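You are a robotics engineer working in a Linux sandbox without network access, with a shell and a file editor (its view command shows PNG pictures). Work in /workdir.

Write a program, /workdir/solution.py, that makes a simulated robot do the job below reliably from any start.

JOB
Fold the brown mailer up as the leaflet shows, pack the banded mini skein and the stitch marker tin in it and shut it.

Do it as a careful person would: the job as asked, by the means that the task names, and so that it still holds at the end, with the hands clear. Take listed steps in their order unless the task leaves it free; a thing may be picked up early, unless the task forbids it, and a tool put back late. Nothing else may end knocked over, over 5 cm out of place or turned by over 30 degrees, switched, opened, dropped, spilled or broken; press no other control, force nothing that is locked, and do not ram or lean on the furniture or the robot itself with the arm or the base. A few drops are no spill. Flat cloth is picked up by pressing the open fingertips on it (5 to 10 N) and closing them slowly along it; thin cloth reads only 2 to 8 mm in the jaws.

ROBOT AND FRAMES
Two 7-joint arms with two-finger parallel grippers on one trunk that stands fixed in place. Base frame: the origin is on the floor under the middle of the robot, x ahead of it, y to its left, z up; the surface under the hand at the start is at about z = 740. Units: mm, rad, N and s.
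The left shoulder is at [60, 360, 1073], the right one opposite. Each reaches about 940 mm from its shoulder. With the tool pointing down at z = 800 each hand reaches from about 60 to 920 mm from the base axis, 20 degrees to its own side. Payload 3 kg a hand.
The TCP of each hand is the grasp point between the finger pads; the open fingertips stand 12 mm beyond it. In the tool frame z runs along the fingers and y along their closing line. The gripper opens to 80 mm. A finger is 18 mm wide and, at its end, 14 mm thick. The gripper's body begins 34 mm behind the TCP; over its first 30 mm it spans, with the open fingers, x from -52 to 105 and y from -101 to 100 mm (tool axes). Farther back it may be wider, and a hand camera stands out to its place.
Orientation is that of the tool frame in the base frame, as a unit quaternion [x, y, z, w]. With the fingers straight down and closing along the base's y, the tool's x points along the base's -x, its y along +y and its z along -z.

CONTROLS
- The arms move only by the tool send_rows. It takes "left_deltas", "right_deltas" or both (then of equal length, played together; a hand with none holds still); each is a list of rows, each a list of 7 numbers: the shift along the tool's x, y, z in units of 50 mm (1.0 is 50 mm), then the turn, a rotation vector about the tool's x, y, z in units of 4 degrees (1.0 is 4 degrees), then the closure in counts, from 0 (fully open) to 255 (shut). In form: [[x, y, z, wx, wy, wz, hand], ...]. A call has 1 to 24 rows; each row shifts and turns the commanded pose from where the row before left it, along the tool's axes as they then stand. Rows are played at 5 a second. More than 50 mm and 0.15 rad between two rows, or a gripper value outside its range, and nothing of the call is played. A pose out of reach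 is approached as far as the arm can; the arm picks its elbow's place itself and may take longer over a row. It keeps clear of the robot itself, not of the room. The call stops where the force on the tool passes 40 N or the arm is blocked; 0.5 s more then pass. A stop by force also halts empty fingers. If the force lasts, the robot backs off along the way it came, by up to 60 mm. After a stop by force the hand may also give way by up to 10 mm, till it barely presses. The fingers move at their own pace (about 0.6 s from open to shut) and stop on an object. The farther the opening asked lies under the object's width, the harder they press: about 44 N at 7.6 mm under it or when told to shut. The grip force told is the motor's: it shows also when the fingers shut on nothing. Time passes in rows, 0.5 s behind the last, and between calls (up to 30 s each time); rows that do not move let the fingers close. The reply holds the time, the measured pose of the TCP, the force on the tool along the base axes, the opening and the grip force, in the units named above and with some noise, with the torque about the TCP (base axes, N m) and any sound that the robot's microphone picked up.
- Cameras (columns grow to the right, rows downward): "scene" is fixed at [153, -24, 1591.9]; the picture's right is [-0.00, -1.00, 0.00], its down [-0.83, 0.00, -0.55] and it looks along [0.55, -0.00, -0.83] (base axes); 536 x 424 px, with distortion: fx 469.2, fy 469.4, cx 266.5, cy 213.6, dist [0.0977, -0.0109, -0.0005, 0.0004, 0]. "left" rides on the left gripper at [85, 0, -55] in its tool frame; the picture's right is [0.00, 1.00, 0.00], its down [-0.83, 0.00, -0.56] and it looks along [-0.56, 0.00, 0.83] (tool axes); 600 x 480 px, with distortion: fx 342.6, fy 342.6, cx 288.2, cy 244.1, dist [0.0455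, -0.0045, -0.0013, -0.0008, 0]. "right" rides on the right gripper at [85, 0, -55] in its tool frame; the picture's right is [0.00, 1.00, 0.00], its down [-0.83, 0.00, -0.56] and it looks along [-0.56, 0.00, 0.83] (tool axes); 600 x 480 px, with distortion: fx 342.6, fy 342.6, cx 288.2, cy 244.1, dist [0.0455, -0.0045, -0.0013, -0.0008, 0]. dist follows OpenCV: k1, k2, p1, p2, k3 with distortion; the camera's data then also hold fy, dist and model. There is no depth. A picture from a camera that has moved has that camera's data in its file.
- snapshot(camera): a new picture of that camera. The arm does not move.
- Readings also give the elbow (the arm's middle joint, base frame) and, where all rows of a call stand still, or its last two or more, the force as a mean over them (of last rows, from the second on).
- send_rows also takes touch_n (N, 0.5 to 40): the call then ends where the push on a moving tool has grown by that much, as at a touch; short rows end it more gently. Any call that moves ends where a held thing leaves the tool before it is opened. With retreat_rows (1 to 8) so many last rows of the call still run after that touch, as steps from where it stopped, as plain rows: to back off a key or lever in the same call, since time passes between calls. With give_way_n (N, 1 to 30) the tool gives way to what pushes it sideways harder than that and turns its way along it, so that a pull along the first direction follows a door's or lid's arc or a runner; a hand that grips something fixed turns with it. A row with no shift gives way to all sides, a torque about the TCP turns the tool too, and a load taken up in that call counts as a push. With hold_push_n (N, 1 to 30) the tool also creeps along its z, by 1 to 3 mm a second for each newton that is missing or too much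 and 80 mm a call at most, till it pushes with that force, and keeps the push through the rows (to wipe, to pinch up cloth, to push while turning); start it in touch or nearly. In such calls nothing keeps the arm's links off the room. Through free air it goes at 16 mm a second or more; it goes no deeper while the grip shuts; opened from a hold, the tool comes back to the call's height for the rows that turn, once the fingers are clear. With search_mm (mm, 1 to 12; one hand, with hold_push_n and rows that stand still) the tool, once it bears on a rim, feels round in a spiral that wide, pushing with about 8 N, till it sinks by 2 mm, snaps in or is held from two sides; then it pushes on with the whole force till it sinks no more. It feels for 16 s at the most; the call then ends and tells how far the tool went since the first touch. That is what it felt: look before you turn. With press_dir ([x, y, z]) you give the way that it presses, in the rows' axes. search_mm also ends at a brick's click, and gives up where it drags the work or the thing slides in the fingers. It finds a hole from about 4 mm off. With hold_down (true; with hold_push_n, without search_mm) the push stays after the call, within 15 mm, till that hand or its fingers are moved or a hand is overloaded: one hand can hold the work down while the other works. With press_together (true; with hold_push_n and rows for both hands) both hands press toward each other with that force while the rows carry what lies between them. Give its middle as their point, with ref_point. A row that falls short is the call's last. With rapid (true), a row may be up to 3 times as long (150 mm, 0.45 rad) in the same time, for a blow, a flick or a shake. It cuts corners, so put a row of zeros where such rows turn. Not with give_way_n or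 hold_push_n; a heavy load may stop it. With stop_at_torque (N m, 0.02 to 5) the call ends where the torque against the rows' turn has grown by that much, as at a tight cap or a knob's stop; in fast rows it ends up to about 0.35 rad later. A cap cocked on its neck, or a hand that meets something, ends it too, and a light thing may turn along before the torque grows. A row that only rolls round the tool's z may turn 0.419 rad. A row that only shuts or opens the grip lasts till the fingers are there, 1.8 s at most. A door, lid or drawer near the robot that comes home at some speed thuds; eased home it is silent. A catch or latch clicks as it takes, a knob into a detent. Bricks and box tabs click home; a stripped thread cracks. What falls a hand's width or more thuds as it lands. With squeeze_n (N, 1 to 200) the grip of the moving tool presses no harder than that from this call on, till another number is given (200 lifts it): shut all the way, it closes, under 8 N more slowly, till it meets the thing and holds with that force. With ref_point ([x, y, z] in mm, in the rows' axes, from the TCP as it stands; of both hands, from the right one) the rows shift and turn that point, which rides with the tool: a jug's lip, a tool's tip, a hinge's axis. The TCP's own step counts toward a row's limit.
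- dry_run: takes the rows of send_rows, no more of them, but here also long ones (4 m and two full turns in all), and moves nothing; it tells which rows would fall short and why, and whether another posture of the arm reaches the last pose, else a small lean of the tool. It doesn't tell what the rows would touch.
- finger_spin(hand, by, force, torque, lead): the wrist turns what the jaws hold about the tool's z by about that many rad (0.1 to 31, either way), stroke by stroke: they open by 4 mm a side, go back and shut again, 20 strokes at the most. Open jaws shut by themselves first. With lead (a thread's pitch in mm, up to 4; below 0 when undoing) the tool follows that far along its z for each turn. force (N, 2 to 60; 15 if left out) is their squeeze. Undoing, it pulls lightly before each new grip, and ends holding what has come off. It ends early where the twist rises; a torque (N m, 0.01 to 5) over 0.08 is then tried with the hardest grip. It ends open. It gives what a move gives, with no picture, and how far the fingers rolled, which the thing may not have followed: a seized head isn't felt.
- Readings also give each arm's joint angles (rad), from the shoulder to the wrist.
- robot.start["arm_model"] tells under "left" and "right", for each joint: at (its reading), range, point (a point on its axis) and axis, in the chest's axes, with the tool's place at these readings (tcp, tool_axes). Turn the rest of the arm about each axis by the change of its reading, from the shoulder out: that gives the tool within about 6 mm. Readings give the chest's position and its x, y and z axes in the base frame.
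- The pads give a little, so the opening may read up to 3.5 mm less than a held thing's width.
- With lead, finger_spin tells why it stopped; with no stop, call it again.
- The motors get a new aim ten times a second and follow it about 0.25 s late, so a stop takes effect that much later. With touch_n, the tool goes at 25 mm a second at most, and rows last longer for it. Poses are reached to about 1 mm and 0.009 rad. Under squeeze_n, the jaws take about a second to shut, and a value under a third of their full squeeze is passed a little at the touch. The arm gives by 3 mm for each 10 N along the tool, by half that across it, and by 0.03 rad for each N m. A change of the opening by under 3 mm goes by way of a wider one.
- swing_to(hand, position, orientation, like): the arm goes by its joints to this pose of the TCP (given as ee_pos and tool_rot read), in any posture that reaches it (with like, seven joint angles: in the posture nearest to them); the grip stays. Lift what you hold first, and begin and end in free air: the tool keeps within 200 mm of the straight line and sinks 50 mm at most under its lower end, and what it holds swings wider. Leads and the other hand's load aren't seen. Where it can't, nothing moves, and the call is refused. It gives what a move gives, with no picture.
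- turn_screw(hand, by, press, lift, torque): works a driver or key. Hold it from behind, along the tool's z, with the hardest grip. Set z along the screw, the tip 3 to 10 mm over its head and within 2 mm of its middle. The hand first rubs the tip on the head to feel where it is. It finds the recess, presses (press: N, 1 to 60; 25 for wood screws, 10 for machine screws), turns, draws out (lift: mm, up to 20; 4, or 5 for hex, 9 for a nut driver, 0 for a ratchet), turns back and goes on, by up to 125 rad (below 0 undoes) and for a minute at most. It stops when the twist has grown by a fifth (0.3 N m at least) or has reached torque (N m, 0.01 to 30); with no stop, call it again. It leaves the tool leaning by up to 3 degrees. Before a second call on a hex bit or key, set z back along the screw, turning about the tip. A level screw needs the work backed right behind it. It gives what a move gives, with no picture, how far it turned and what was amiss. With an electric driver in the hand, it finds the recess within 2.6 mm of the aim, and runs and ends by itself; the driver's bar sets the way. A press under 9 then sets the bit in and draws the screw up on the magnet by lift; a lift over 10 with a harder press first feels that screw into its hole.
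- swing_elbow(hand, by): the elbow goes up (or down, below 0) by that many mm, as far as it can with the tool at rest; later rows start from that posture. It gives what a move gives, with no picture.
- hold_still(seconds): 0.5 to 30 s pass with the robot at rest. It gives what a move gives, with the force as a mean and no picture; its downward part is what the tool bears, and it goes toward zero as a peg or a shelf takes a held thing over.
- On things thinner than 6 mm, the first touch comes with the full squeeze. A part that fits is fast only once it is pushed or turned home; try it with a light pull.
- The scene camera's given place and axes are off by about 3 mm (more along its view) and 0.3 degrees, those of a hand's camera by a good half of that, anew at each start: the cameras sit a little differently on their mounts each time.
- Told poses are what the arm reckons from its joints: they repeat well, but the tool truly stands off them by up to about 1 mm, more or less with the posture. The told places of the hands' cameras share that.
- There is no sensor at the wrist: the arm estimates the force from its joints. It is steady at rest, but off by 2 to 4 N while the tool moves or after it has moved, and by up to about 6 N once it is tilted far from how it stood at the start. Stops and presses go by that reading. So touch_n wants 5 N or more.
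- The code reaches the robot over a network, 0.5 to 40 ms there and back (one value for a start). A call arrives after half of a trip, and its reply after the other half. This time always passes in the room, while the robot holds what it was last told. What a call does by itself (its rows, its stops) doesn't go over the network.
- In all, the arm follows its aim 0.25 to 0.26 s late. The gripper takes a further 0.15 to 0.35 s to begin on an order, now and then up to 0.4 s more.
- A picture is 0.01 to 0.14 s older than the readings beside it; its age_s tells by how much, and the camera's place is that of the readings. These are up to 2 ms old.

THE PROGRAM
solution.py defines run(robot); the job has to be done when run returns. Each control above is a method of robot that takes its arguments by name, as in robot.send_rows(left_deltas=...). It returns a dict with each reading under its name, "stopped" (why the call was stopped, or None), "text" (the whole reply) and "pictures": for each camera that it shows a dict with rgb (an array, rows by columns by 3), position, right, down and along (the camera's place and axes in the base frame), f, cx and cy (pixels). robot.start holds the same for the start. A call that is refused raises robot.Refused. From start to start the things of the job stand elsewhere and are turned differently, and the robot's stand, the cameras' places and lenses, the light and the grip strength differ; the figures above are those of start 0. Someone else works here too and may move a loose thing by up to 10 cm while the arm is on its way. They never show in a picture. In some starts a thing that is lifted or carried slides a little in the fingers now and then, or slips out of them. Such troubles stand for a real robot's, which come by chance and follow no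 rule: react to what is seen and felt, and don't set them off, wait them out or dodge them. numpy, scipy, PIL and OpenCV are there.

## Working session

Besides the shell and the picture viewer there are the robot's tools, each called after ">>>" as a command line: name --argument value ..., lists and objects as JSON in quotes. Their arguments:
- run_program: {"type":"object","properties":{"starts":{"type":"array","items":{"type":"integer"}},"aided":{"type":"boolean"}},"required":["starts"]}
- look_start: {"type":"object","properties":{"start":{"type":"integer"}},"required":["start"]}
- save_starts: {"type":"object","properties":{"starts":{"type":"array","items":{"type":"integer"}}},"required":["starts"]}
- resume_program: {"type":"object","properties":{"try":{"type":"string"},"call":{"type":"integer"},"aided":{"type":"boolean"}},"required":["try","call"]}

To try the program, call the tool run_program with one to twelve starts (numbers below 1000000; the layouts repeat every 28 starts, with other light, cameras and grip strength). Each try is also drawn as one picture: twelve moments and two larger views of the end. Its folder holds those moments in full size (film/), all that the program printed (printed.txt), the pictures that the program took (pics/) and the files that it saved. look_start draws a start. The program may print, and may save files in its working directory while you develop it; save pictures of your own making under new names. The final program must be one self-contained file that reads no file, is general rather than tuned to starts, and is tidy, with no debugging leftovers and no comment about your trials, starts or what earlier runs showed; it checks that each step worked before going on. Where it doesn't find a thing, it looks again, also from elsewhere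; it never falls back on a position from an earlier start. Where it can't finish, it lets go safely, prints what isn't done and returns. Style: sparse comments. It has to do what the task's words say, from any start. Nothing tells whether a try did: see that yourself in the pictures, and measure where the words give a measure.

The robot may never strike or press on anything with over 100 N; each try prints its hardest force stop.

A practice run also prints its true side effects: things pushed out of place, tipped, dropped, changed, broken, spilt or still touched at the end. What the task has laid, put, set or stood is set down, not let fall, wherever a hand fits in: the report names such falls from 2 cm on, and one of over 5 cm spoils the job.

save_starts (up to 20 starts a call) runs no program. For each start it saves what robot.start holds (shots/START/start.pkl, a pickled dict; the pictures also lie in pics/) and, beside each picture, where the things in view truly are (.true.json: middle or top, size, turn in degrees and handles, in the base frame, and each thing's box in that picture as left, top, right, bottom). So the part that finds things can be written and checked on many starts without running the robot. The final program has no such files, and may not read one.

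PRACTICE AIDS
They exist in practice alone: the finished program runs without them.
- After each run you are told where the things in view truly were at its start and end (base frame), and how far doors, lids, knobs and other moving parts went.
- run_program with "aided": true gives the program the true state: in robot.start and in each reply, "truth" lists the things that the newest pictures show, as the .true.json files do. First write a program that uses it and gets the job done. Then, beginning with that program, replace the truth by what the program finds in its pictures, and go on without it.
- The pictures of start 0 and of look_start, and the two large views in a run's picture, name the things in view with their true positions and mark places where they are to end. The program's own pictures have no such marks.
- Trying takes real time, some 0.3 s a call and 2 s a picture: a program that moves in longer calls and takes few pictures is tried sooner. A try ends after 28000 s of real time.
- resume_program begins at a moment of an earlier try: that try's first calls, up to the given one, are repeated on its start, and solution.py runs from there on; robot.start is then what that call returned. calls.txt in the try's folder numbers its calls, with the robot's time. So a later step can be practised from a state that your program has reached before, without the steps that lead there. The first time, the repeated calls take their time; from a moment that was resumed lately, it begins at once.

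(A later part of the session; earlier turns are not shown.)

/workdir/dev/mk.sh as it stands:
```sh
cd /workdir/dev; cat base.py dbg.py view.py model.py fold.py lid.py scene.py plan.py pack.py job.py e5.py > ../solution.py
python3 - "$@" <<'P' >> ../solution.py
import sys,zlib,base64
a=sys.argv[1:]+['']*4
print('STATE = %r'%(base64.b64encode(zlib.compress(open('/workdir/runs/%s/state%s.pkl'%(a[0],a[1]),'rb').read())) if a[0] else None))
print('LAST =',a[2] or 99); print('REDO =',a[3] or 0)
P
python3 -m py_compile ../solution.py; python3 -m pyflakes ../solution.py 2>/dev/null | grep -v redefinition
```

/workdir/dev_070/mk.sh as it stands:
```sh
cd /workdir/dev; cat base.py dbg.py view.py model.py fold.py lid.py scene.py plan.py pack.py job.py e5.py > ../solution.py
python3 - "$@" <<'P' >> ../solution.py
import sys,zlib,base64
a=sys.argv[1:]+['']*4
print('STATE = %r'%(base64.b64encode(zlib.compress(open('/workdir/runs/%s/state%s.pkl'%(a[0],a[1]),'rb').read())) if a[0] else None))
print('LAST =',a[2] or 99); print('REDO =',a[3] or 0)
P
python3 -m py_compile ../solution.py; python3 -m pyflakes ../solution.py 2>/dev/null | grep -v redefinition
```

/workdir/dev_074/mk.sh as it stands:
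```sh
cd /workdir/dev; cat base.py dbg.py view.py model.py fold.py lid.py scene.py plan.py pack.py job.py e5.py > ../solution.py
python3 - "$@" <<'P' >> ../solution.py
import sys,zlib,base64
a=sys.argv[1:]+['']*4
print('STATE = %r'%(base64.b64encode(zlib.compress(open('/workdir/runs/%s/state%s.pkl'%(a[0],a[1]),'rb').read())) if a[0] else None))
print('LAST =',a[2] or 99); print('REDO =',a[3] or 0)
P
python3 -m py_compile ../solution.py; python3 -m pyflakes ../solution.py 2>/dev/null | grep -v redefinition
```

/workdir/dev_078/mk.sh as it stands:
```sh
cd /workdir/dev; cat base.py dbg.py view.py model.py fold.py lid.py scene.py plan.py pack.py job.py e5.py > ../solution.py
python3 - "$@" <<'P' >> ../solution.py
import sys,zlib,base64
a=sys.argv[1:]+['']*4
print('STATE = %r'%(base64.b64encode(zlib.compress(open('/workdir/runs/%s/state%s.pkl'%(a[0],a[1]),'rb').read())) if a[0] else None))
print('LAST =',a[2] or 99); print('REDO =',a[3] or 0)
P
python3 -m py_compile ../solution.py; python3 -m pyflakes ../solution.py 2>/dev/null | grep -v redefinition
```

>>> run_program --starts '[332542,359992,246425,659958,488403,596781,910186,911055]'

```text
start 332542: the program ran to its end; ended at 757 s after 371 calls; force stops 0; side effects: none; picture: runs/104_start332542/film.png
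truly, at the start (base frame, mm): brown mailer middle [610.0, -8.0, 741.0], turned -137.0 degrees; banded mini skein middle [751.0, 282.0, 752.0], turned -16.0 degrees; brown mailer inside top [613.0, -11.0, 743.0], turned -137.0 degrees; stitch marker tin middle [561.0, -300.0, 749.0], turned -149.0 degrees; brown mailer right inner wall middle [464.0, -144.0, 741.0], turned to 0.0 degrees (shut 90.0, open 0.0); brown mailer left front ear middle [635.0, 132.0, 741.0], turned to -0.0 degrees (shut 90.0, open 0.0); brown mailer right wall top middle [490.0, -120.0, 741.0], turned to -0.0 degrees (shut 90.0, open 0.0); brown mailer right back ear middle [585.0, -149.0, 741.0], turned to 0.0 degrees (shut 90.0, open 0.0); brown mailer right lid wing middle [650.0, -208.0, 741.0], turned to 0.0 degrees (shut 90.0, open 0.0); brown mailer right outer wall middle [517.0, -95.0, 741.0], turned to -0.0 degrees (shut 90.0, open 0.0); brown mailer left inner wall middle [757.0, 128.0, 741.0], turned to 0.0 degrees (shut 90.0, open 0.0); brown mailer left wall top middle [730.0, 103.0, 741.0], turned to 0.0 degrees (shut 90.0, open 0.0); brown mailer left outer wall middle [703.0, 78.0, 741.0], turned to -0.0 degrees (shut 90.0, open 0.0); brown mailer front wall middle [551.0, 56.0, 741.0], turned to 0.0 degrees (shut 90.0, open 0.0); brown mailer right front ear middle [468.0, -23.0, 741.0], turned to -0.0 degrees (shut 90.0, open 0.0); brown mailer left back ear middle [752.0, 6.0, 741.0], turned to 0.0 degrees (shut 90.0, open 0.0)
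truly, at the end (base frame, mm): brown mailer right wall top middle [500.0, -203.0, 809.0], turned to 88.6 degrees (shut 90.0, open 0.0); brown mailer left wall top middle [531.0, -25.0, 809.0], turned to 88.7 degrees (shut 90.0, open 0.0); brown mailer right lid wing middle [504.0, -194.0, 782.0], turned to 93.1 degrees (shut 90.0, open 0.0); brown mailer right outer wall middle [499.0, -206.0, 775.0], turned to 89.6 degrees (shut 90.0, open 0.0); brown mailer right inner wall middle [500.0, -199.0, 776.0], turned to 90.8 degrees (shut 90.0, open 0.0); brown mailer left lid wing middle [533.0, -33.0, 782.0], turned to 89.1 degrees (shut 90.0, open 0.0); brown mailer left outer wall middle [532.0, -22.0, 775.0], turned to 89.6 degrees (shut 90.0, open 0.0); brown mailer left inner wall middle [531.0, -29.0, 776.0], turned to 90.7 degrees (shut 90.0, open 0.0); brown mailer lid middle [518.0, -114.0, 807.0], turned to 92.2 degrees (shut 90.0, open 0.0); brown mailer tuck flap middle [466.0, -105.0, 775.0], turned to 87.3 degrees (shut 90.0, open 0.0); brown mailer front wall middle [462.0, -104.0, 775.0], turned to 89.8 degrees (shut 90.0, open 0.0); brown mailer back wall middle [569.0, -123.0, 775.0], turned to 89.5 degrees (shut 90.0, open 0.0)
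truly, parts that move: brown mailer right inner wall turns from 90 (shut) to 0 (open) degrees: 0 at the start, 0 to 128.8 on the way, 90.8 at the end; brown mailer left front ear turns from 90 (shut) to 0 (open) degrees: -0 at the start, -29.5 to 156.6 on the way, 89.5 at the end; brown mailer right wall top turns from 90 (shut) to 0 (open) degrees: -0 at the start, -4 to 89.8 on the way, 88.6 at the end; brown mailer right back ear turns from 90 (shut) to 0 (open) degrees: 0 at the start, -2.5 to 139.4 on the way, 89.5 at the end; brown mailer right lid wing turns from 90 (shut) to 0 (open) degrees: 0 at the start, -0.8 to 158.7 on the way, 93.1 at the end; brown mailer right outer wall turns from 90 (shut) to 0 (open) degrees: -0 at the start, -0 to 90.6 on the way, 89.6 at the end; brown mailer left inner wall turns from 90 (shut) to 0 (open) degrees: 0 at the start, 0 to 125.1 on the way, 90.7 at the end; brown mailer left wall top turns from 90 (shut) to 0 (open) degrees: 0 at the start, -4 to 89.9 on the way, 88.7 at the end
The mailer is folded, packed and shut.

start 359992: the program ran to its end; ended at 773 s after 378 calls; force stops 0; side effects: none; picture: runs/104_start359992/film.png
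truly, at the start (base frame, mm): brown mailer middle [547.0, -104.0, 741.0], turned -166.0 degrees; banded mini skein middle [827.0, 85.0, 752.0], turned -93.0 degrees; brown mailer inside top [548.0, -108.0, 743.0], turned -166.0 degrees; stitch marker tin middle [316.0, -321.0, 749.0], turned -131.0 degrees; brown mailer right lid wing middle [486.0, -298.0, 741.0], turned to 0.0 degrees (shut 90.0, open 0.0); brown mailer left front ear middle [636.0, 8.0, 741.0], turned to -0.0 degrees (shut 90.0, open 0.0); brown mailer tuck flap middle [610.0, -352.0, 741.0], turned to -0.0 degrees (shut 90.0, open 0.0); brown mailer front wall middle [525.0, -19.0, 741.0], turned to 0.0 degrees (shut 90.0, open 0.0); brown mailer lid middle [590.0, -272.0, 741.0], turned to -0.0 degrees (shut 90.0, open 0.0); brown mailer right back ear middle [458.0, -215.0, 741.0], turned to 0.0 degrees (shut 90.0, open 0.0); brown mailer back wall middle [568.0, -189.0, 741.0], turned to -0.0 degrees (shut 90.0, open 0.0); brown mailer left outer wall middle [670.0, -72.0, 741.0], turned to -0.0 degrees (shut 90.0, open 0.0); brown mailer left wall top middle [705.0, -63.0, 741.0], turned to 0.0 degrees (shut 90.0, open 0.0); brown mailer left lid wing middle [693.0, -245.0, 741.0], turned to 0.0 degrees (shut 90.0, open 0.0); brown mailer right front ear middle [415.0, -49.0, 741.0], turned to -0.0 degrees (shut 90.0, open 0.0); brown mailer left inner wall middle [741.0, -54.0, 741.0], turned to 0.0 degrees (shut 90.0, open 0.0)
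truly, at the end (base frame, mm): brown mailer right wall top middle [481.0, -244.0, 809.0], turned to 88.1 degrees (shut 90.0, open 0.0); brown mailer left wall top middle [510.0, -66.0, 809.0], turned to 89.7 degrees (shut 90.0, open 0.0); brown mailer right lid wing middle [485.0, -235.0, 783.0], turned to 93.3 degrees (shut 90.0, open 0.0); brown mailer right outer wall middle [480.0, -247.0, 775.0], turned to 89.6 degrees (shut 90.0, open 0.0); brown mailer left lid wing middle [511.0, -76.0, 783.0], turned to 93.6 degrees (shut 90.0, open 0.0); brown mailer left outer wall middle [511.0, -62.0, 775.0], turned to 89.6 degrees (shut 90.0, open 0.0); brown mailer right inner wall middle [482.0, -240.0, 776.0], turned to 91.3 degrees (shut 90.0, open 0.0); brown mailer left inner wall middle [510.0, -69.0, 776.0], turned to 89.7 degrees (shut 90.0, open 0.0); brown mailer lid middle [497.0, -155.0, 807.0], turned to 91.4 degrees (shut 90.0, open 0.0); brown mailer tuck flap middle [445.0, -146.0, 776.0], turned to 88.2 degrees (shut 90.0, open 0.0); brown mailer front wall middle [442.0, -146.0, 775.0], turned to 89.8 degrees (shut 90.0, open 0.0); brown mailer back wall middle [549.0, -163.0, 775.0], turned to 89.9 degrees (shut 90.0, open 0.0)
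truly, parts that move: brown mailer right lid wing turns from 90 (shut) to 0 (open) degrees: 0 at the start, -1 to 159.1 on the way, 93.3 at the end; brown mailer left front ear turns from 90 (shut) to 0 (open) degrees: -0 at the start, -41.5 to 158.9 on the way, 89.5 at the end; brown mailer tuck flap turns from 90 (shut) to 0 (open) degrees: -0 at the start, -10.2 to 116.2 on the way, 88.2 at the end; brown mailer front wall turns from 90 (shut) to 0 (open) degrees: 0 at the start, -0.2 to 151.6 on the way, 89.8 at the end; brown mailer lid turns from 90 (shut) to 0 (open) degrees: -0 at the start, -17.1 to 91.4 on the way, 91.4 at the end; brown mailer right back ear turns from 90 (shut) to 0 (open) degrees: 0 at the start, -0.8 to 140.2 on the way, 89.5 at the end; brown mailer back wall turns from 90 (shut) to 0 (open) degrees: -0 at the start, -0 to 134.8 on the way, 89.9 at the end; brown mailer left outer wall turns from 90 (shut) to 0 (open) degrees: -0 at the start, -0 to 90.4 on the way, 89.6 at the end
The mailer is folded, packed and shut.

start 246425: the program ran to its end; ended at 743 s after 361 calls; force stops 0; side effects: banded mini skein was let fall 3 cm into its place; picture: runs/104_start246425/film.png
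truly, at the start (base frame, mm): brown mailer middle [642.0, 58.0, 741.0], turned -165.0 degrees; banded mini skein middle [840.0, 354.0, 752.0], turned 66.0 degrees; brown mailer inside top [643.0, 54.0, 743.0], turned -165.0 degrees; stitch marker tin middle [535.0, -246.0, 749.0], turned 104.0 degrees; brown mailer tuck flap middle [708.0, -189.0, 741.0], turned to -0.0 degrees (shut 90.0, open 0.0); brown mailer right lid wing middle [584.0, -137.0, 741.0], turned to 0.0 degrees (shut 90.0, open 0.0); brown mailer lid middle [687.0, -110.0, 741.0], turned to -0.0 degrees (shut 90.0, open 0.0); mailer leaflet middle [913.0, -213.0, 873.0], turned -131.0 degrees; brown mailer right back ear middle [554.0, -55.0, 741.0], turned to 0.0 degrees (shut 90.0, open 0.0); brown mailer back wall middle [665.0, -27.0, 741.0], turned to -0.0 degrees (shut 90.0, open 0.0); brown mailer left lid wing middle [790.0, -82.0, 741.0], turned to 0.0 degrees (shut 90.0, open 0.0); brown mailer left back ear middle [774.0, 4.0, 741.0], turned to 0.0 degrees (shut 90.0, open 0.0); brown mailer right outer wall middle [519.0, 25.0, 741.0], turned to -0.0 degrees (shut 90.0, open 0.0); brown mailer right wall top middle [484.0, 15.0, 741.0], turned to 0.0 degrees (shut 90.0, open 0.0); brown mailer right inner wall middle [449.0, 6.0, 741.0], turned to 0.0 degrees (shut 90.0, open 0.0)
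truly, at the end (base frame, mm): brown mailer right wall top middle [469.0, -140.0, 809.0], turned to 88.7 degrees (shut 90.0, open 0.0); brown mailer left wall top middle [505.0, 37.0, 809.0], turned to 89.9 degrees (shut 90.0, open 0.0); brown mailer right lid wing middle [475.0, -132.0, 782.0], turned to 92.0 degrees (shut 90.0, open 0.0); brown mailer right outer wall middle [468.0, -144.0, 775.0], turned to 89.6 degrees (shut 90.0, open 0.0); brown mailer right inner wall middle [470.0, -137.0, 776.0], turned to 90.7 degrees (shut 90.0, open 0.0); brown mailer left front ear middle [476.0, 42.0, 774.0], turned to 89.5 degrees (shut 90.0, open 0.0); brown mailer left outer wall middle [506.0, 40.0, 775.0], turned to 89.6 degrees (shut 90.0, open 0.0); brown mailer left lid wing middle [508.0, 26.0, 782.0], turned to 92.5 degrees (shut 90.0, open 0.0); brown mailer left inner wall middle [504.0, 33.0, 776.0], turned to 89.5 degrees (shut 90.0, open 0.0); brown mailer lid middle [491.0, -53.0, 807.0], turned to 93.9 degrees (shut 90.0, open 0.0); brown mailer tuck flap middle [438.0, -42.0, 775.0], turned to 85.5 degrees (shut 90.0, open 0.0); brown mailer front wall middle [434.0, -41.0, 775.0], turned to 89.9 degrees (shut 90.0, open 0.0); brown mailer back wall middle [541.0, -63.0, 775.0], turned to 88.1 degrees (shut 90.0, open 0.0)
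truly, parts that move: brown mailer tuck flap turns from 90 (shut) to 0 (open) degrees: -0 at the start, -10.7 to 115.8 on the way, 85.5 at the end; brown mailer right lid wing turns from 90 (shut) to 0 (open) degrees: 0 at the start, -1.2 to 160.4 on the way, 92 at the end; brown mailer lid turns from 90 (shut) to 0 (open) degrees: -0 at the start, -13.9 to 93.9 on the way, 93.9 at the end; brown mailer right back ear turns from 90 (shut) to 0 (open) degrees: 0 at the start, 0 to 139.7 on the way, 89.5 at the end; brown mailer back wall turns from 90 (shut) to 0 (open) degrees: -0 at the start, -0 to 132.6 on the way, 88.1 at the end; brown mailer left lid wing turns from 90 (shut) to 0 (open) degrees: 0 at the start, 0 to 159.3 on the way, 92.5 at the end; brown mailer left back ear turns from 90 (shut) to 0 (open) degrees: 0 at the start, 0 to 142.4 on the way, 89.5 at the end; brown mailer right outer wall turns from 90 (shut) to 0 (open) degrees: -0 at the start, -0 to 90.5 on the way, 89.6 at the end
The mailer is folded, packed and shut.

start 659958: the program ran to its end; ended at 826 s after 395 calls; force stops 0; side effects: none; picture: runs/104_start659958/film.png
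truly, at the start (base frame, mm): brown mailer middle [510.0, -36.0, 741.0], turned -33.0 degrees; banded mini skein middle [556.0, 306.0, 752.0], turned 177.0 degrees; brown mailer inside top [512.0, -33.0, 743.0], turned -33.0 degrees; stitch marker tin middle [433.0, -315.0, 749.0], turned -133.0 degrees; brown mailer left lid wing middle [515.0, 167.0, 741.0], turned to 0.0 degrees (shut 90.0, open 0.0); brown mailer lid middle [604.0, 109.0, 741.0], turned to -0.0 degrees (shut 90.0, open 0.0); brown mailer tuck flap middle [649.0, 178.0, 741.0], turned to -0.0 degrees (shut 90.0, open 0.0); brown mailer back wall middle [558.0, 37.0, 741.0], turned to -0.0 degrees (shut 90.0, open 0.0); brown mailer left back ear middle [461.0, 98.0, 741.0], turned to 0.0 degrees (shut 90.0, open 0.0); brown mailer right front ear middle [559.0, -171.0, 741.0], turned to -0.0 degrees (shut 90.0, open 0.0); brown mailer right lid wing middle [694.0, 51.0, 741.0], turned to 0.0 degrees (shut 90.0, open 0.0); brown mailer right inner wall middle [678.0, -145.0, 741.0], turned to 0.0 degrees (shut 90.0, open 0.0); brown mailer right wall top middle [648.0, -125.0, 741.0], turned to 0.0 degrees (shut 90.0, open 0.0); brown mailer right back ear middle [652.0, -26.0, 741.0], turned to 0.0 degrees (shut 90.0, open 0.0); brown mailer right outer wall middle [617.0, -105.0, 741.0], turned to -0.0 degrees (shut 90.0, open 0.0); brown mailer left outer wall middle [403.0, 33.0, 741.0], turned to -0.0 degrees (shut 90.0, open 0.0)
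truly, at the end (base frame, mm): brown mailer right wall top middle [474.0, -240.0, 809.0], turned to 89.0 degrees (shut 90.0, open 0.0); brown mailer left wall top middle [507.0, -63.0, 809.0], turned to 88.4 degrees (shut 90.0, open 0.0); brown mailer right lid wing middle [480.0, -232.0, 782.0], turned to 92.6 degrees (shut 90.0, open 0.0); brown mailer right outer wall middle [473.0, -243.0, 775.0], turned to 89.6 degrees (shut 90.0, open 0.0); brown mailer right inner wall middle [475.0, -236.0, 776.0], turned to 90.4 degrees (shut 90.0, open 0.0); brown mailer left lid wing middle [509.0, -73.0, 782.0], turned to 93.2 degrees (shut 90.0, open 0.0); brown mailer left outer wall middle [508.0, -59.0, 775.0], turned to 89.6 degrees (shut 90.0, open 0.0); brown mailer left inner wall middle [506.0, -67.0, 776.0], turned to 91.0 degrees (shut 90.0, open 0.0); brown mailer lid middle [493.0, -152.0, 807.0], turned to 93.0 degrees (shut 90.0, open 0.0); brown mailer tuck flap middle [441.0, -142.0, 775.0], turned to 86.5 degrees (shut 90.0, open 0.0); brown mailer front wall middle [437.0, -142.0, 775.0], turned to 90.1 degrees (shut 90.0, open 0.0); brown mailer back wall middle [544.0, -161.0, 775.0], turned to 88.8 degrees (shut 90.0, open 0.0)
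truly, parts that move: brown mailer left lid wing turns from 90 (shut) to 0 (open) degrees: 0 at the start, 0 to 158.2 on the way, 93.2 at the end; brown mailer lid turns from 90 (shut) to 0 (open) degrees: -0 at the start, -17.8 to 93 on the way, 93 at the end; brown mailer tuck flap turns from 90 (shut) to 0 (open) degrees: -0 at the start, -10.9 to 117.5 on the way, 86.5 at the end; brown mailer back wall turns from 90 (shut) to 0 (open) degrees: -0 at the start, -0 to 134.3 on the way, 88.8 at the end; brown mailer left back ear turns from 90 (shut) to 0 (open) degrees: 0 at the start, -0.1 to 142.2 on the way, 89.5 at the end; brown mailer right front ear turns from 90 (shut) to 0 (open) degrees: -0 at the start, -40.4 to 160.7 on the way, 89.5 at the end; brown mailer right lid wing turns from 90 (shut) to 0 (open) degrees: 0 at the start, -1.2 to 158.7 on the way, 92.6 at the end; brown mailer right inner wall turns from 90 (shut) to 0 (open) degrees: 0 at the start, 0 to 132 on the way, 90.4 at the end
The mailer is folded, packed and shut.

start 488403: the program ran to its end; ended at 728 s after 360 calls; force stops 0; side effects: banded mini skein was let fall 3 cm into its place; picture: runs/104_start488403/film.png
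truly, at the start (base frame, mm): brown mailer middle [535.0, -109.0, 741.0], turned -112.0 degrees; banded mini skein middle [793.0, 150.0, 752.0], turned 133.0 degrees; brown mailer inside top [539.0, -111.0, 743.0], turned -112.0 degrees; stitch marker tin middle [324.0, -184.0, 749.0], turned -124.0 degrees; brown mailer left inner wall middle [609.0, 77.0, 741.0], turned to 0.0 degrees (shut 90.0, open 0.0); brown mailer left wall top middle [596.0, 43.0, 741.0], turned to 0.0 degrees (shut 90.0, open 0.0); brown mailer left front ear middle [497.0, 29.0, 741.0], turned to -0.0 degrees (shut 90.0, open 0.0); brown mailer left outer wall middle [582.0, 9.0, 741.0], turned to -0.0 degrees (shut 90.0, open 0.0); brown mailer right lid wing middle [657.0, -272.0, 741.0], turned to 0.0 degrees (shut 90.0, open 0.0); brown mailer right back ear middle [573.0, -247.0, 741.0], turned to 0.0 degrees (shut 90.0, open 0.0); brown mailer left back ear middle [657.0, -35.0, 741.0], turned to 0.0 degrees (shut 90.0, open 0.0); brown mailer right wall top middle [475.0, -261.0, 741.0], turned to 0.0 degrees (shut 90.0, open 0.0); brown mailer right outer wall middle [488.0, -227.0, 741.0], turned to -0.0 degrees (shut 90.0, open 0.0); brown mailer lid middle [696.0, -173.0, 741.0], turned to -0.0 degrees (shut 90.0, open 0.0); brown mailer right inner wall middle [461.0, -295.0, 741.0], turned to 0.0 degrees (shut 90.0, open 0.0); brown mailer back wall middle [617.0, -141.0, 741.0], turned to -0.0 degrees (shut 90.0, open 0.0)
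truly, at the end (base frame, mm): brown mailer middle [492.0, -153.0, 741.0], turned -101.0 degrees; brown mailer right wall top middle [475.0, -241.0, 809.0], turned to 88.0 degrees (shut 90.0, open 0.0); brown mailer left wall top middle [510.0, -64.0, 809.0], turned to 89.5 degrees (shut 90.0, open 0.0); brown mailer right front ear middle [444.0, -235.0, 774.0], turned to 89.5 degrees (shut 90.0, open 0.0); brown mailer right lid wing middle [480.0, -233.0, 782.0], turned to 92.2 degrees (shut 90.0, open 0.0); brown mailer right outer wall middle [474.0, -244.0, 775.0], turned to 89.6 degrees (shut 90.0, open 0.0); brown mailer left front ear middle [479.0, -58.0, 774.0], turned to 89.5 degrees (shut 90.0, open 0.0); brown mailer right inner wall middle [475.0, -237.0, 776.0], turned to 91.4 degrees (shut 90.0, open 0.0); brown mailer left lid wing middle [512.0, -74.0, 782.0], turned to 93.1 degrees (shut 90.0, open 0.0); brown mailer left outer wall middle [510.0, -61.0, 775.0], turned to 89.6 degrees (shut 90.0, open 0.0); brown mailer left inner wall middle [509.0, -68.0, 776.0], turned to 89.9 degrees (shut 90.0, open 0.0); brown mailer lid middle [495.0, -153.0, 807.0], turned to 93.0 degrees (shut 90.0, open 0.0); brown mailer tuck flap middle [443.0, -143.0, 775.0], turned to 86.4 degrees (shut 90.0, open 0.0); brown mailer front wall middle [438.0, -142.0, 775.0], turned to 87.8 degrees (shut 90.0, open 0.0); brown mailer back wall middle [546.0, -163.0, 775.0], turned to 88.7 degrees (shut 90.0, open 0.0)
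truly, parts that move: brown mailer left inner wall turns from 90 (shut) to 0 (open) degrees: 0 at the start, 0 to 111.3 on the way, 89.9 at the end; brown mailer left wall top turns from 90 (shut) to 0 (open) degrees: 0 at the start, -3.9 to 95.1 on the way, 89.5 at the end; brown mailer left front ear turns from 90 (shut) to 0 (open) degrees: -0 at the start, -37.8 to 159.7 on the way, 89.5 at the end; brown mailer left outer wall turns from 90 (shut) to 0 (open) degrees: -0 at the start, -0.1 to 90.5 on the way, 89.6 at the end; brown mailer right lid wing turns from 90 (shut) to 0 (open) degrees: 0 at the start, -1.5 to 157.8 on the way, 92.2 at the end; brown mailer right back ear turns from 90 (shut) to 0 (open) degrees: 0 at the start, 0 to 137.4 on the way, 89.5 at the end; brown mailer left back ear turns from 90 (shut) to 0 (open) degrees: 0 at the start, 0 to 140.5 on the way, 89.5 at the end; brown mailer right wall top turns from 90 (shut) to 0 (open) degrees: 0 at the start, -4 to 89.9 on the way, 88 at the end
The mailer is folded, packed and shut.

start 596781: the program ran to its end; ended at 745 s after 362 calls; force stops 0; side effects: banded mini skein was let fall 3 cm into its place; picture: runs/104_start596781/film.png
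truly, at the start (base frame, mm): brown mailer middle [562.0, -142.0, 741.0], turned -156.0 degrees; banded mini skein middle [847.0, 31.0, 752.0], turned -63.0 degrees; brown mailer inside top [564.0, -146.0, 743.0], turned -156.0 degrees; stitch marker tin middle [314.0, -255.0, 749.0], turned 8.0 degrees; brown mailer right back ear middle [494.0, -268.0, 741.0], turned to 0.0 degrees (shut 90.0, open 0.0); brown mailer right lid wing middle [536.0, -344.0, 741.0], turned to 0.0 degrees (shut 90.0, open 0.0); brown mailer right wall top middle [413.0, -210.0, 741.0], turned to 0.0 degrees (shut 90.0, open 0.0); brown mailer right outer wall middle [446.0, -194.0, 741.0], turned to -0.0 degrees (shut 90.0, open 0.0); brown mailer right inner wall middle [380.0, -225.0, 741.0], turned to 0.0 degrees (shut 90.0, open 0.0); brown mailer back wall middle [598.0, -222.0, 741.0], turned to -0.0 degrees (shut 90.0, open 0.0); brown mailer lid middle [633.0, -300.0, 741.0], turned to -0.0 degrees (shut 90.0, open 0.0); brown mailer right front ear middle [423.0, -111.0, 741.0], turned to -0.0 degrees (shut 90.0, open 0.0); brown mailer tuck flap middle [667.0, -375.0, 741.0], turned to -0.0 degrees (shut 90.0, open 0.0); brown mailer left front ear middle [630.0, -17.0, 741.0], turned to -0.0 degrees (shut 90.0, open 0.0); brown mailer front wall middle [526.0, -63.0, 741.0], turned to 0.0 degrees (shut 90.0, open 0.0); brown mailer left back ear middle [701.0, -174.0, 741.0], turned to 0.0 degrees (shut 90.0, open 0.0)
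truly, at the end (base frame, mm): brown mailer right wall top middle [481.0, -244.0, 809.0], turned to 88.8 degrees (shut 90.0, open 0.0); brown mailer left wall top middle [513.0, -66.0, 808.0], turned to 90.6 degrees (shut 90.0, open 0.0); brown mailer right lid wing middle [486.0, -235.0, 782.0], turned to 94.1 degrees (shut 90.0, open 0.0); brown mailer right outer wall middle [481.0, -247.0, 775.0], turned to 89.6 degrees (shut 90.0, open 0.0); brown mailer right inner wall middle [482.0, -240.0, 776.0], turned to 90.6 degrees (shut 90.0, open 0.0); brown mailer left lid wing middle [515.0, -76.0, 782.0], turned to 93.2 degrees (shut 90.0, open 0.0); brown mailer left outer wall middle [514.0, -63.0, 775.0], turned to 89.6 degrees (shut 90.0, open 0.0); brown mailer left inner wall middle [513.0, -70.0, 775.0], turned to 88.8 degrees (shut 90.0, open 0.0); brown mailer lid middle [499.0, -156.0, 806.0], turned to 92.6 degrees (shut 90.0, open 0.0); brown mailer front wall middle [444.0, -146.0, 775.0], turned to 89.5 degrees (shut 90.0, open 0.0); brown mailer tuck flap middle [448.0, -146.0, 774.0], turned to 86.9 degrees (shut 90.0, open 0.0); brown mailer back wall middle [551.0, -165.0, 775.0], turned to 89.6 degrees (shut 90.0, open 0.0)
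truly, parts that move: brown mailer right back ear turns from 90 (shut) to 0 (open) degrees: 0 at the start, 0 to 139.2 on the way, 89.5 at the end; brown mailer right lid wing turns from 90 (shut) to 0 (open) degrees: 0 at the start, -1.1 to 160.5 on the way, 94.1 at the end; brown mailer right wall top turns from 90 (shut) to 0 (open) degrees: 0 at the start, -4.2 to 90.4 on the way, 88.8 at the end; brown mailer right outer wall turns from 90 (shut) to 0 (open) degrees: -0 at the start, -0 to 90.5 on the way, 89.6 at the end; brown mailer right inner wall turns from 90 (shut) to 0 (open) degrees: 0 at the start, 0 to 133.3 on the way, 90.6 at the end; brown mailer back wall turns from 90 (shut) to 0 (open) degrees: -0 at the start, -0 to 134.2 on the way, 89.6 at the end; brown mailer lid turns from 90 (shut) to 0 (open) degrees: -0 at the start, -17 to 92.6 on the way, 92.6 at the end; brown mailer right front ear turns from 90 (shut) to 0 (open) degrees: -0 at the start, -40.6 to 159.9 on the way, 89.5 at the end
The mailer is folded, packed and shut.

start 910186: the program ran to its end; ended at 859 s after 401 calls; force stops 0; side effects: banded mini skein was let fall 3 cm into its place; picture: runs/104_start910186/film.png
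truly, at the start (base frame, mm): brown mailer middle [407.0, -76.0, 741.0], turned -114.0 degrees; banded mini skein middle [643.0, 253.0, 752.0], turned -144.0 degrees; brown mailer inside top [411.0, -77.0, 743.0], turned -114.0 degrees; stitch marker tin middle [433.0, -323.0, 749.0], turned -76.0 degrees; brown mailer right lid wing middle [521.0, -244.0, 741.0], turned to 0.0 degrees (shut 90.0, open 0.0); brown mailer right back ear middle [439.0, -215.0, 741.0], turned to 0.0 degrees (shut 90.0, open 0.0); brown mailer tuck flap middle [640.0, -181.0, 741.0], turned to -0.0 degrees (shut 90.0, open 0.0); brown mailer lid middle [565.0, -147.0, 741.0], turned to -0.0 degrees (shut 90.0, open 0.0); brown mailer left inner wall middle [489.0, 107.0, 741.0], turned to 0.0 degrees (shut 90.0, open 0.0); brown mailer left wall top middle [474.0, 74.0, 741.0], turned to 0.0 degrees (shut 90.0, open 0.0); brown mailer left outer wall middle [459.0, 40.0, 741.0], turned to -0.0 degrees (shut 90.0, open 0.0); brown mailer right inner wall middle [325.0, -258.0, 741.0], turned to 0.0 degrees (shut 90.0, open 0.0); brown mailer right wall top middle [340.0, -225.0, 741.0], turned to 0.0 degrees (shut 90.0, open 0.0); brown mailer left back ear middle [532.0, -7.0, 741.0], turned to 0.0 degrees (shut 90.0, open 0.0); brown mailer back wall middle [487.0, -112.0, 741.0], turned to -0.0 degrees (shut 90.0, open 0.0); brown mailer right outer wall middle [355.0, -192.0, 741.0], turned to -0.0 degrees (shut 90.0, open 0.0)
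truly, at the end (base frame, mm): brown mailer right wall top middle [491.0, -243.0, 809.0], turned to 88.5 degrees (shut 90.0, open 0.0); brown mailer left wall top middle [512.0, -64.0, 809.0], turned to 90.3 degrees (shut 90.0, open 0.0); brown mailer right front ear middle [460.0, -239.0, 774.0], turned to 89.5 degrees (shut 90.0, open 0.0); brown mailer left front ear middle [481.0, -60.0, 774.0], turned to 89.5 degrees (shut 90.0, open 0.0); brown mailer right outer wall middle [491.0, -246.0, 775.0], turned to 89.6 degrees (shut 90.0, open 0.0); brown mailer right lid wing middle [496.0, -234.0, 782.0], turned to 92.8 degrees (shut 90.0, open 0.0); brown mailer left outer wall middle [512.0, -60.0, 775.0], turned to 89.6 degrees (shut 90.0, open 0.0); brown mailer left lid wing middle [514.0, -73.0, 782.0], turned to 92.4 degrees (shut 90.0, open 0.0); brown mailer right inner wall middle [491.0, -239.0, 776.0], turned to 90.9 degrees (shut 90.0, open 0.0); brown mailer left inner wall middle [511.0, -67.0, 776.0], turned to 89.0 degrees (shut 90.0, open 0.0); brown mailer lid middle [504.0, -154.0, 806.0], turned to 93.3 degrees (shut 90.0, open 0.0); brown mailer front wall middle [447.0, -147.0, 775.0], turned to 88.6 degrees (shut 90.0, open 0.0); brown mailer tuck flap middle [451.0, -148.0, 774.0], turned to 86.1 degrees (shut 90.0, open 0.0); brown mailer back wall middle [556.0, -160.0, 775.0], turned to 89.1 degrees (shut 90.0, open 0.0); mailer leaflet middle [852.0, 14.0, 873.0], turned -88.0 degrees
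truly, parts that move: brown mailer right lid wing turns from 90 (shut) to 0 (open) degrees: 0 at the start, -1.5 to 162.4 on the way, 92.8 at the end; brown mailer right back ear turns from 90 (shut) to 0 (open) degrees: 0 at the start, 0 to 138.7 on the way, 89.5 at the end; brown mailer tuck flap turns from 90 (shut) to 0 (open) degrees: -0 at the start, -9.6 to 116 on the way, 86.1 at the end; brown mailer lid turns from 90 (shut) to 0 (open) degrees: -0 at the start, -14.3 to 93.3 on the way, 93.3 at the end; brown mailer left inner wall turns from 90 (shut) to 0 (open) degrees: 0 at the start, 0 to 104.8 on the way, 89 at the end; brown mailer left wall top turns from 90 (shut) to 0 (open) degrees: 0 at the start, -3.9 to 96.4 on the way, 90.3 at the end; brown mailer left outer wall turns from 90 (shut) to 0 (open) degrees: -0 at the start, -0 to 90.5 on the way, 89.6 at the end; brown mailer right inner wall turns from 90 (shut) to 0 (open) degrees: 0 at the start, 0 to 129.5 on the way, 90.9 at the end
The mailer is folded, packed and shut.

start 911055: the program ran to its end; ended at 784 s after 381 calls; force stops 0; side effects: banded mini skein was let fall 3 cm into its place; picture: runs/104_start911055/film.png
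truly, at the start (base frame, mm): brown mailer middle [560.0, -138.0, 741.0], turned -46.0 degrees; banded mini skein middle [636.0, 141.0, 752.0], turned -55.0 degrees; brown mailer inside top [563.0, -135.0, 743.0], turned -46.0 degrees; stitch marker tin middle [349.0, -221.0, 749.0], turned 142.0 degrees; brown mailer left lid wing middle [610.0, 60.0, 741.0], turned to 0.0 degrees (shut 90.0, open 0.0); brown mailer tuck flap middle [743.0, 41.0, 741.0], turned to -0.0 degrees (shut 90.0, open 0.0); brown mailer lid middle [684.0, -17.0, 741.0], turned to -0.0 degrees (shut 90.0, open 0.0); brown mailer left back ear middle [542.0, 4.0, 741.0], turned to 0.0 degrees (shut 90.0, open 0.0); brown mailer right front ear middle [578.0, -279.0, 741.0], turned to -0.0 degrees (shut 90.0, open 0.0); brown mailer back wall middle [623.0, -76.0, 741.0], turned to -0.0 degrees (shut 90.0, open 0.0); brown mailer front wall middle [498.0, -198.0, 741.0], turned to 0.0 degrees (shut 90.0, open 0.0); brown mailer right lid wing middle [759.0, -93.0, 741.0], turned to 0.0 degrees (shut 90.0, open 0.0); brown mailer left wall top middle [446.0, -20.0, 741.0], turned to -0.0 degrees (shut 90.0, open 0.0); brown mailer left outer wall middle [472.0, -47.0, 741.0], turned to -0.0 degrees (shut 90.0, open 0.0); brown mailer left inner wall middle [421.0, 6.0, 741.0], turned to -0.0 degrees (shut 90.0, open 0.0); brown mailer right outer wall middle [649.0, -229.0, 741.0], turned to -0.0 degrees (shut 90.0, open 0.0)
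truly, at the end (base frame, mm): brown mailer right wall top middle [476.0, -243.0, 809.0], turned to 90.2 degrees (shut 90.0, open 0.0); brown mailer left wall top middle [513.0, -66.0, 809.0], turned to 88.8 degrees (shut 90.0, open 0.0); brown mailer right lid wing middle [482.0, -234.0, 781.0], turned to 92.7 degrees (shut 90.0, open 0.0); brown mailer right outer wall middle [476.0, -246.0, 775.0], turned to 89.6 degrees (shut 90.0, open 0.0); brown mailer right inner wall middle [477.0, -239.0, 776.0], turned to 89.2 degrees (shut 90.0, open 0.0); brown mailer left outer wall middle [513.0, -63.0, 775.0], turned to 89.6 degrees (shut 90.0, open 0.0); brown mailer left lid wing middle [514.0, -76.0, 781.0], turned to 92.9 degrees (shut 90.0, open 0.0); brown mailer left inner wall middle [512.0, -70.0, 776.0], turned to 90.6 degrees (shut 90.0, open 0.0); brown mailer lid middle [497.0, -155.0, 806.0], turned to 93.3 degrees (shut 90.0, open 0.0); brown mailer front wall middle [442.0, -144.0, 775.0], turned to 89.8 degrees (shut 90.0, open 0.0); brown mailer tuck flap middle [445.0, -144.0, 774.0], turned to 86.2 degrees (shut 90.0, open 0.0); brown mailer back wall middle [548.0, -165.0, 775.0], turned to 89.3 degrees (shut 90.0, open 0.0)
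truly, parts that move: brown mailer left lid wing turns from 90 (shut) to 0 (open) degrees: 0 at the start, 0 to 158.7 on the way, 92.9 at the end; brown mailer tuck flap turns from 90 (shut) to 0 (open) degrees: -0 at the start, -10.8 to 116.3 on the way, 86.2 at the end; brown mailer lid turns from 90 (shut) to 0 (open) degrees: -0 at the start, -17 to 93.3 on the way, 93.3 at the end; brown mailer left back ear turns from 90 (shut) to 0 (open) degrees: 0 at the start, -0.7 to 141.9 on the way, 89.5 at the end; brown mailer right front ear turns from 90 (shut) to 0 (open) degrees: -0 at the start, -35.4 to 156.8 on the way, 89.5 at the end; brown mailer back wall turns from 90 (shut) to 0 (open) degrees: -0 at the start, -0 to 134.8 on the way, 89.3 at the end; brown mailer front wall turns from 90 (shut) to 0 (open) degrees: 0 at the start, 0 to 150.2 on the way, 89.8 at the end; brown mailer right lid wing turns from 90 (shut) to 0 (open) degrees: 0 at the start, -1.2 to 158.1 on the way, 92.7 at the end
The mailer is folded, packed and shut.
```

```bash
cd /workdir; ls dev; wc -l dev/*.py solution.py; cat dev/final.sh; ls runs | tail -12
```

```text
ast.py_
base.py
clr.py
dbg.py
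e1.py
e2.py
e3.py
e4.py
e5.py
e6.py
e_side.py
ed.py
ed1.py
ed2.py
env.py
env2.py
env3.py
feas.pkl
feasA.pkl
feasB.pkl
fin.py
final.sh
final_v1.py
fold.py
geo.py
job.py
joints.py
k1.py
k2.py
k3.py
k4.py
k5.py
k6.py
k7.py
kin.py
lay.py
leaf.pkl
leaf.py
lf2.py
lf3.py
lg.sh
lid.py
lidlog.sh
log.sh
logs.sh
lt.py
maps.py
mk.sh
model.py
mont.py
mv.py
pack.py
pk.py
pk10.py
pk11.py
pk2.py
pk3.py
pk4.py
pk5.py
pk6.py
pk7.py
pk8.py
pk9.py
plan.py
rd.py
scene.py
sk.py
sk2.py
sk3.py
sk4.py
sv.py
t1.py
t2.py
t3.py
t4.py
t5.py
t_plan.py
t_rec.py
t_tab.py
tab.py
tk.py
unused.py
view.py
vis0.py
   308 dev/base.py
    37 dev/clr.py
    63 dev/dbg.py
    17 dev/e1.py
    12 dev/e2.py
    11 dev/e3.py
    41 dev/e4.py
    76 dev/e5.py
    11 dev/e6.py
    13 dev/e_side.py
     6 dev/ed.py
     5 dev/ed1.py
    14 dev/ed2.py
    47 dev/env.py
     8 dev/env2.py
     5 dev/env3.py
    12 dev/fin.py
  1624 dev/final_v1.py
   245 dev/fold.py
    11 dev/geo.py
   366 dev/job.py
     8 dev/joints.py
    23 dev/k1.py
    38 dev/k2.py
    18 dev/k3.py
    18 dev/k4.py
     9 dev/k5.py
    49 dev/k6.py
    27 dev/k7.py
    98 dev/kin.py
     6 dev/lay.py
    19 dev/leaf.py
     9 dev/lf2.py
     5 dev/lf3.py
   119 dev/lid.py
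    11 dev/lt.py
    17 dev/maps.py
   178 dev/model.py
    10 dev/mont.py
    24 dev/mv.py
    98 dev/pack.py
    39 dev/pk.py
    27 dev/pk10.py
    26 dev/pk11.py
    40 dev/pk2.py
    42 dev/pk3.py
    14 dev/pk4.py
    13 dev/pk5.py
    15 dev/pk6.py
    20 dev/pk7.py
    14 dev/pk8.py
     4 dev/pk9.py
   108 dev/plan.py
    25 dev/rd.py
   150 dev/scene.py
    12 dev/sk.py
    13 dev/sk2.py
    17 dev/sk3.py
     9 dev/sk4.py
    30 dev/sv.py
    18 dev/t1.py
    23 dev/t2.py
    19 dev/t3.py
    12 dev/t4.py
     8 dev/t5.py
    20 dev/t_plan.py
     5 dev/t_rec.py
    13 dev/t_tab.py
    14 dev/tab.py
    12 dev/tk.py
    16 dev/unused.py
    92 dev/view.py
    10 dev/vis0.py
  1806 solution.py
  6402 total
cd /workdir/dev; cat base.py view.py model.py fold.py lid.py scene.py plan.py pack.py job.py > ${1:-../solution.py}
python3 -m py_compile ${1:-../solution.py}; python3 -m pyflakes ${1:-../solution.py} 2>/dev/null
101_start684285
101_start796566
102_start332542
103_start332542
104_start246425
104_start332542
104_start359992
104_start488403
104_start596781
104_start659958
104_start910186
104_start911055
```

```bash
cd /workdir; sh dev/mk.sh; wc -l solution.py
```

```text
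1806 solution.py
```

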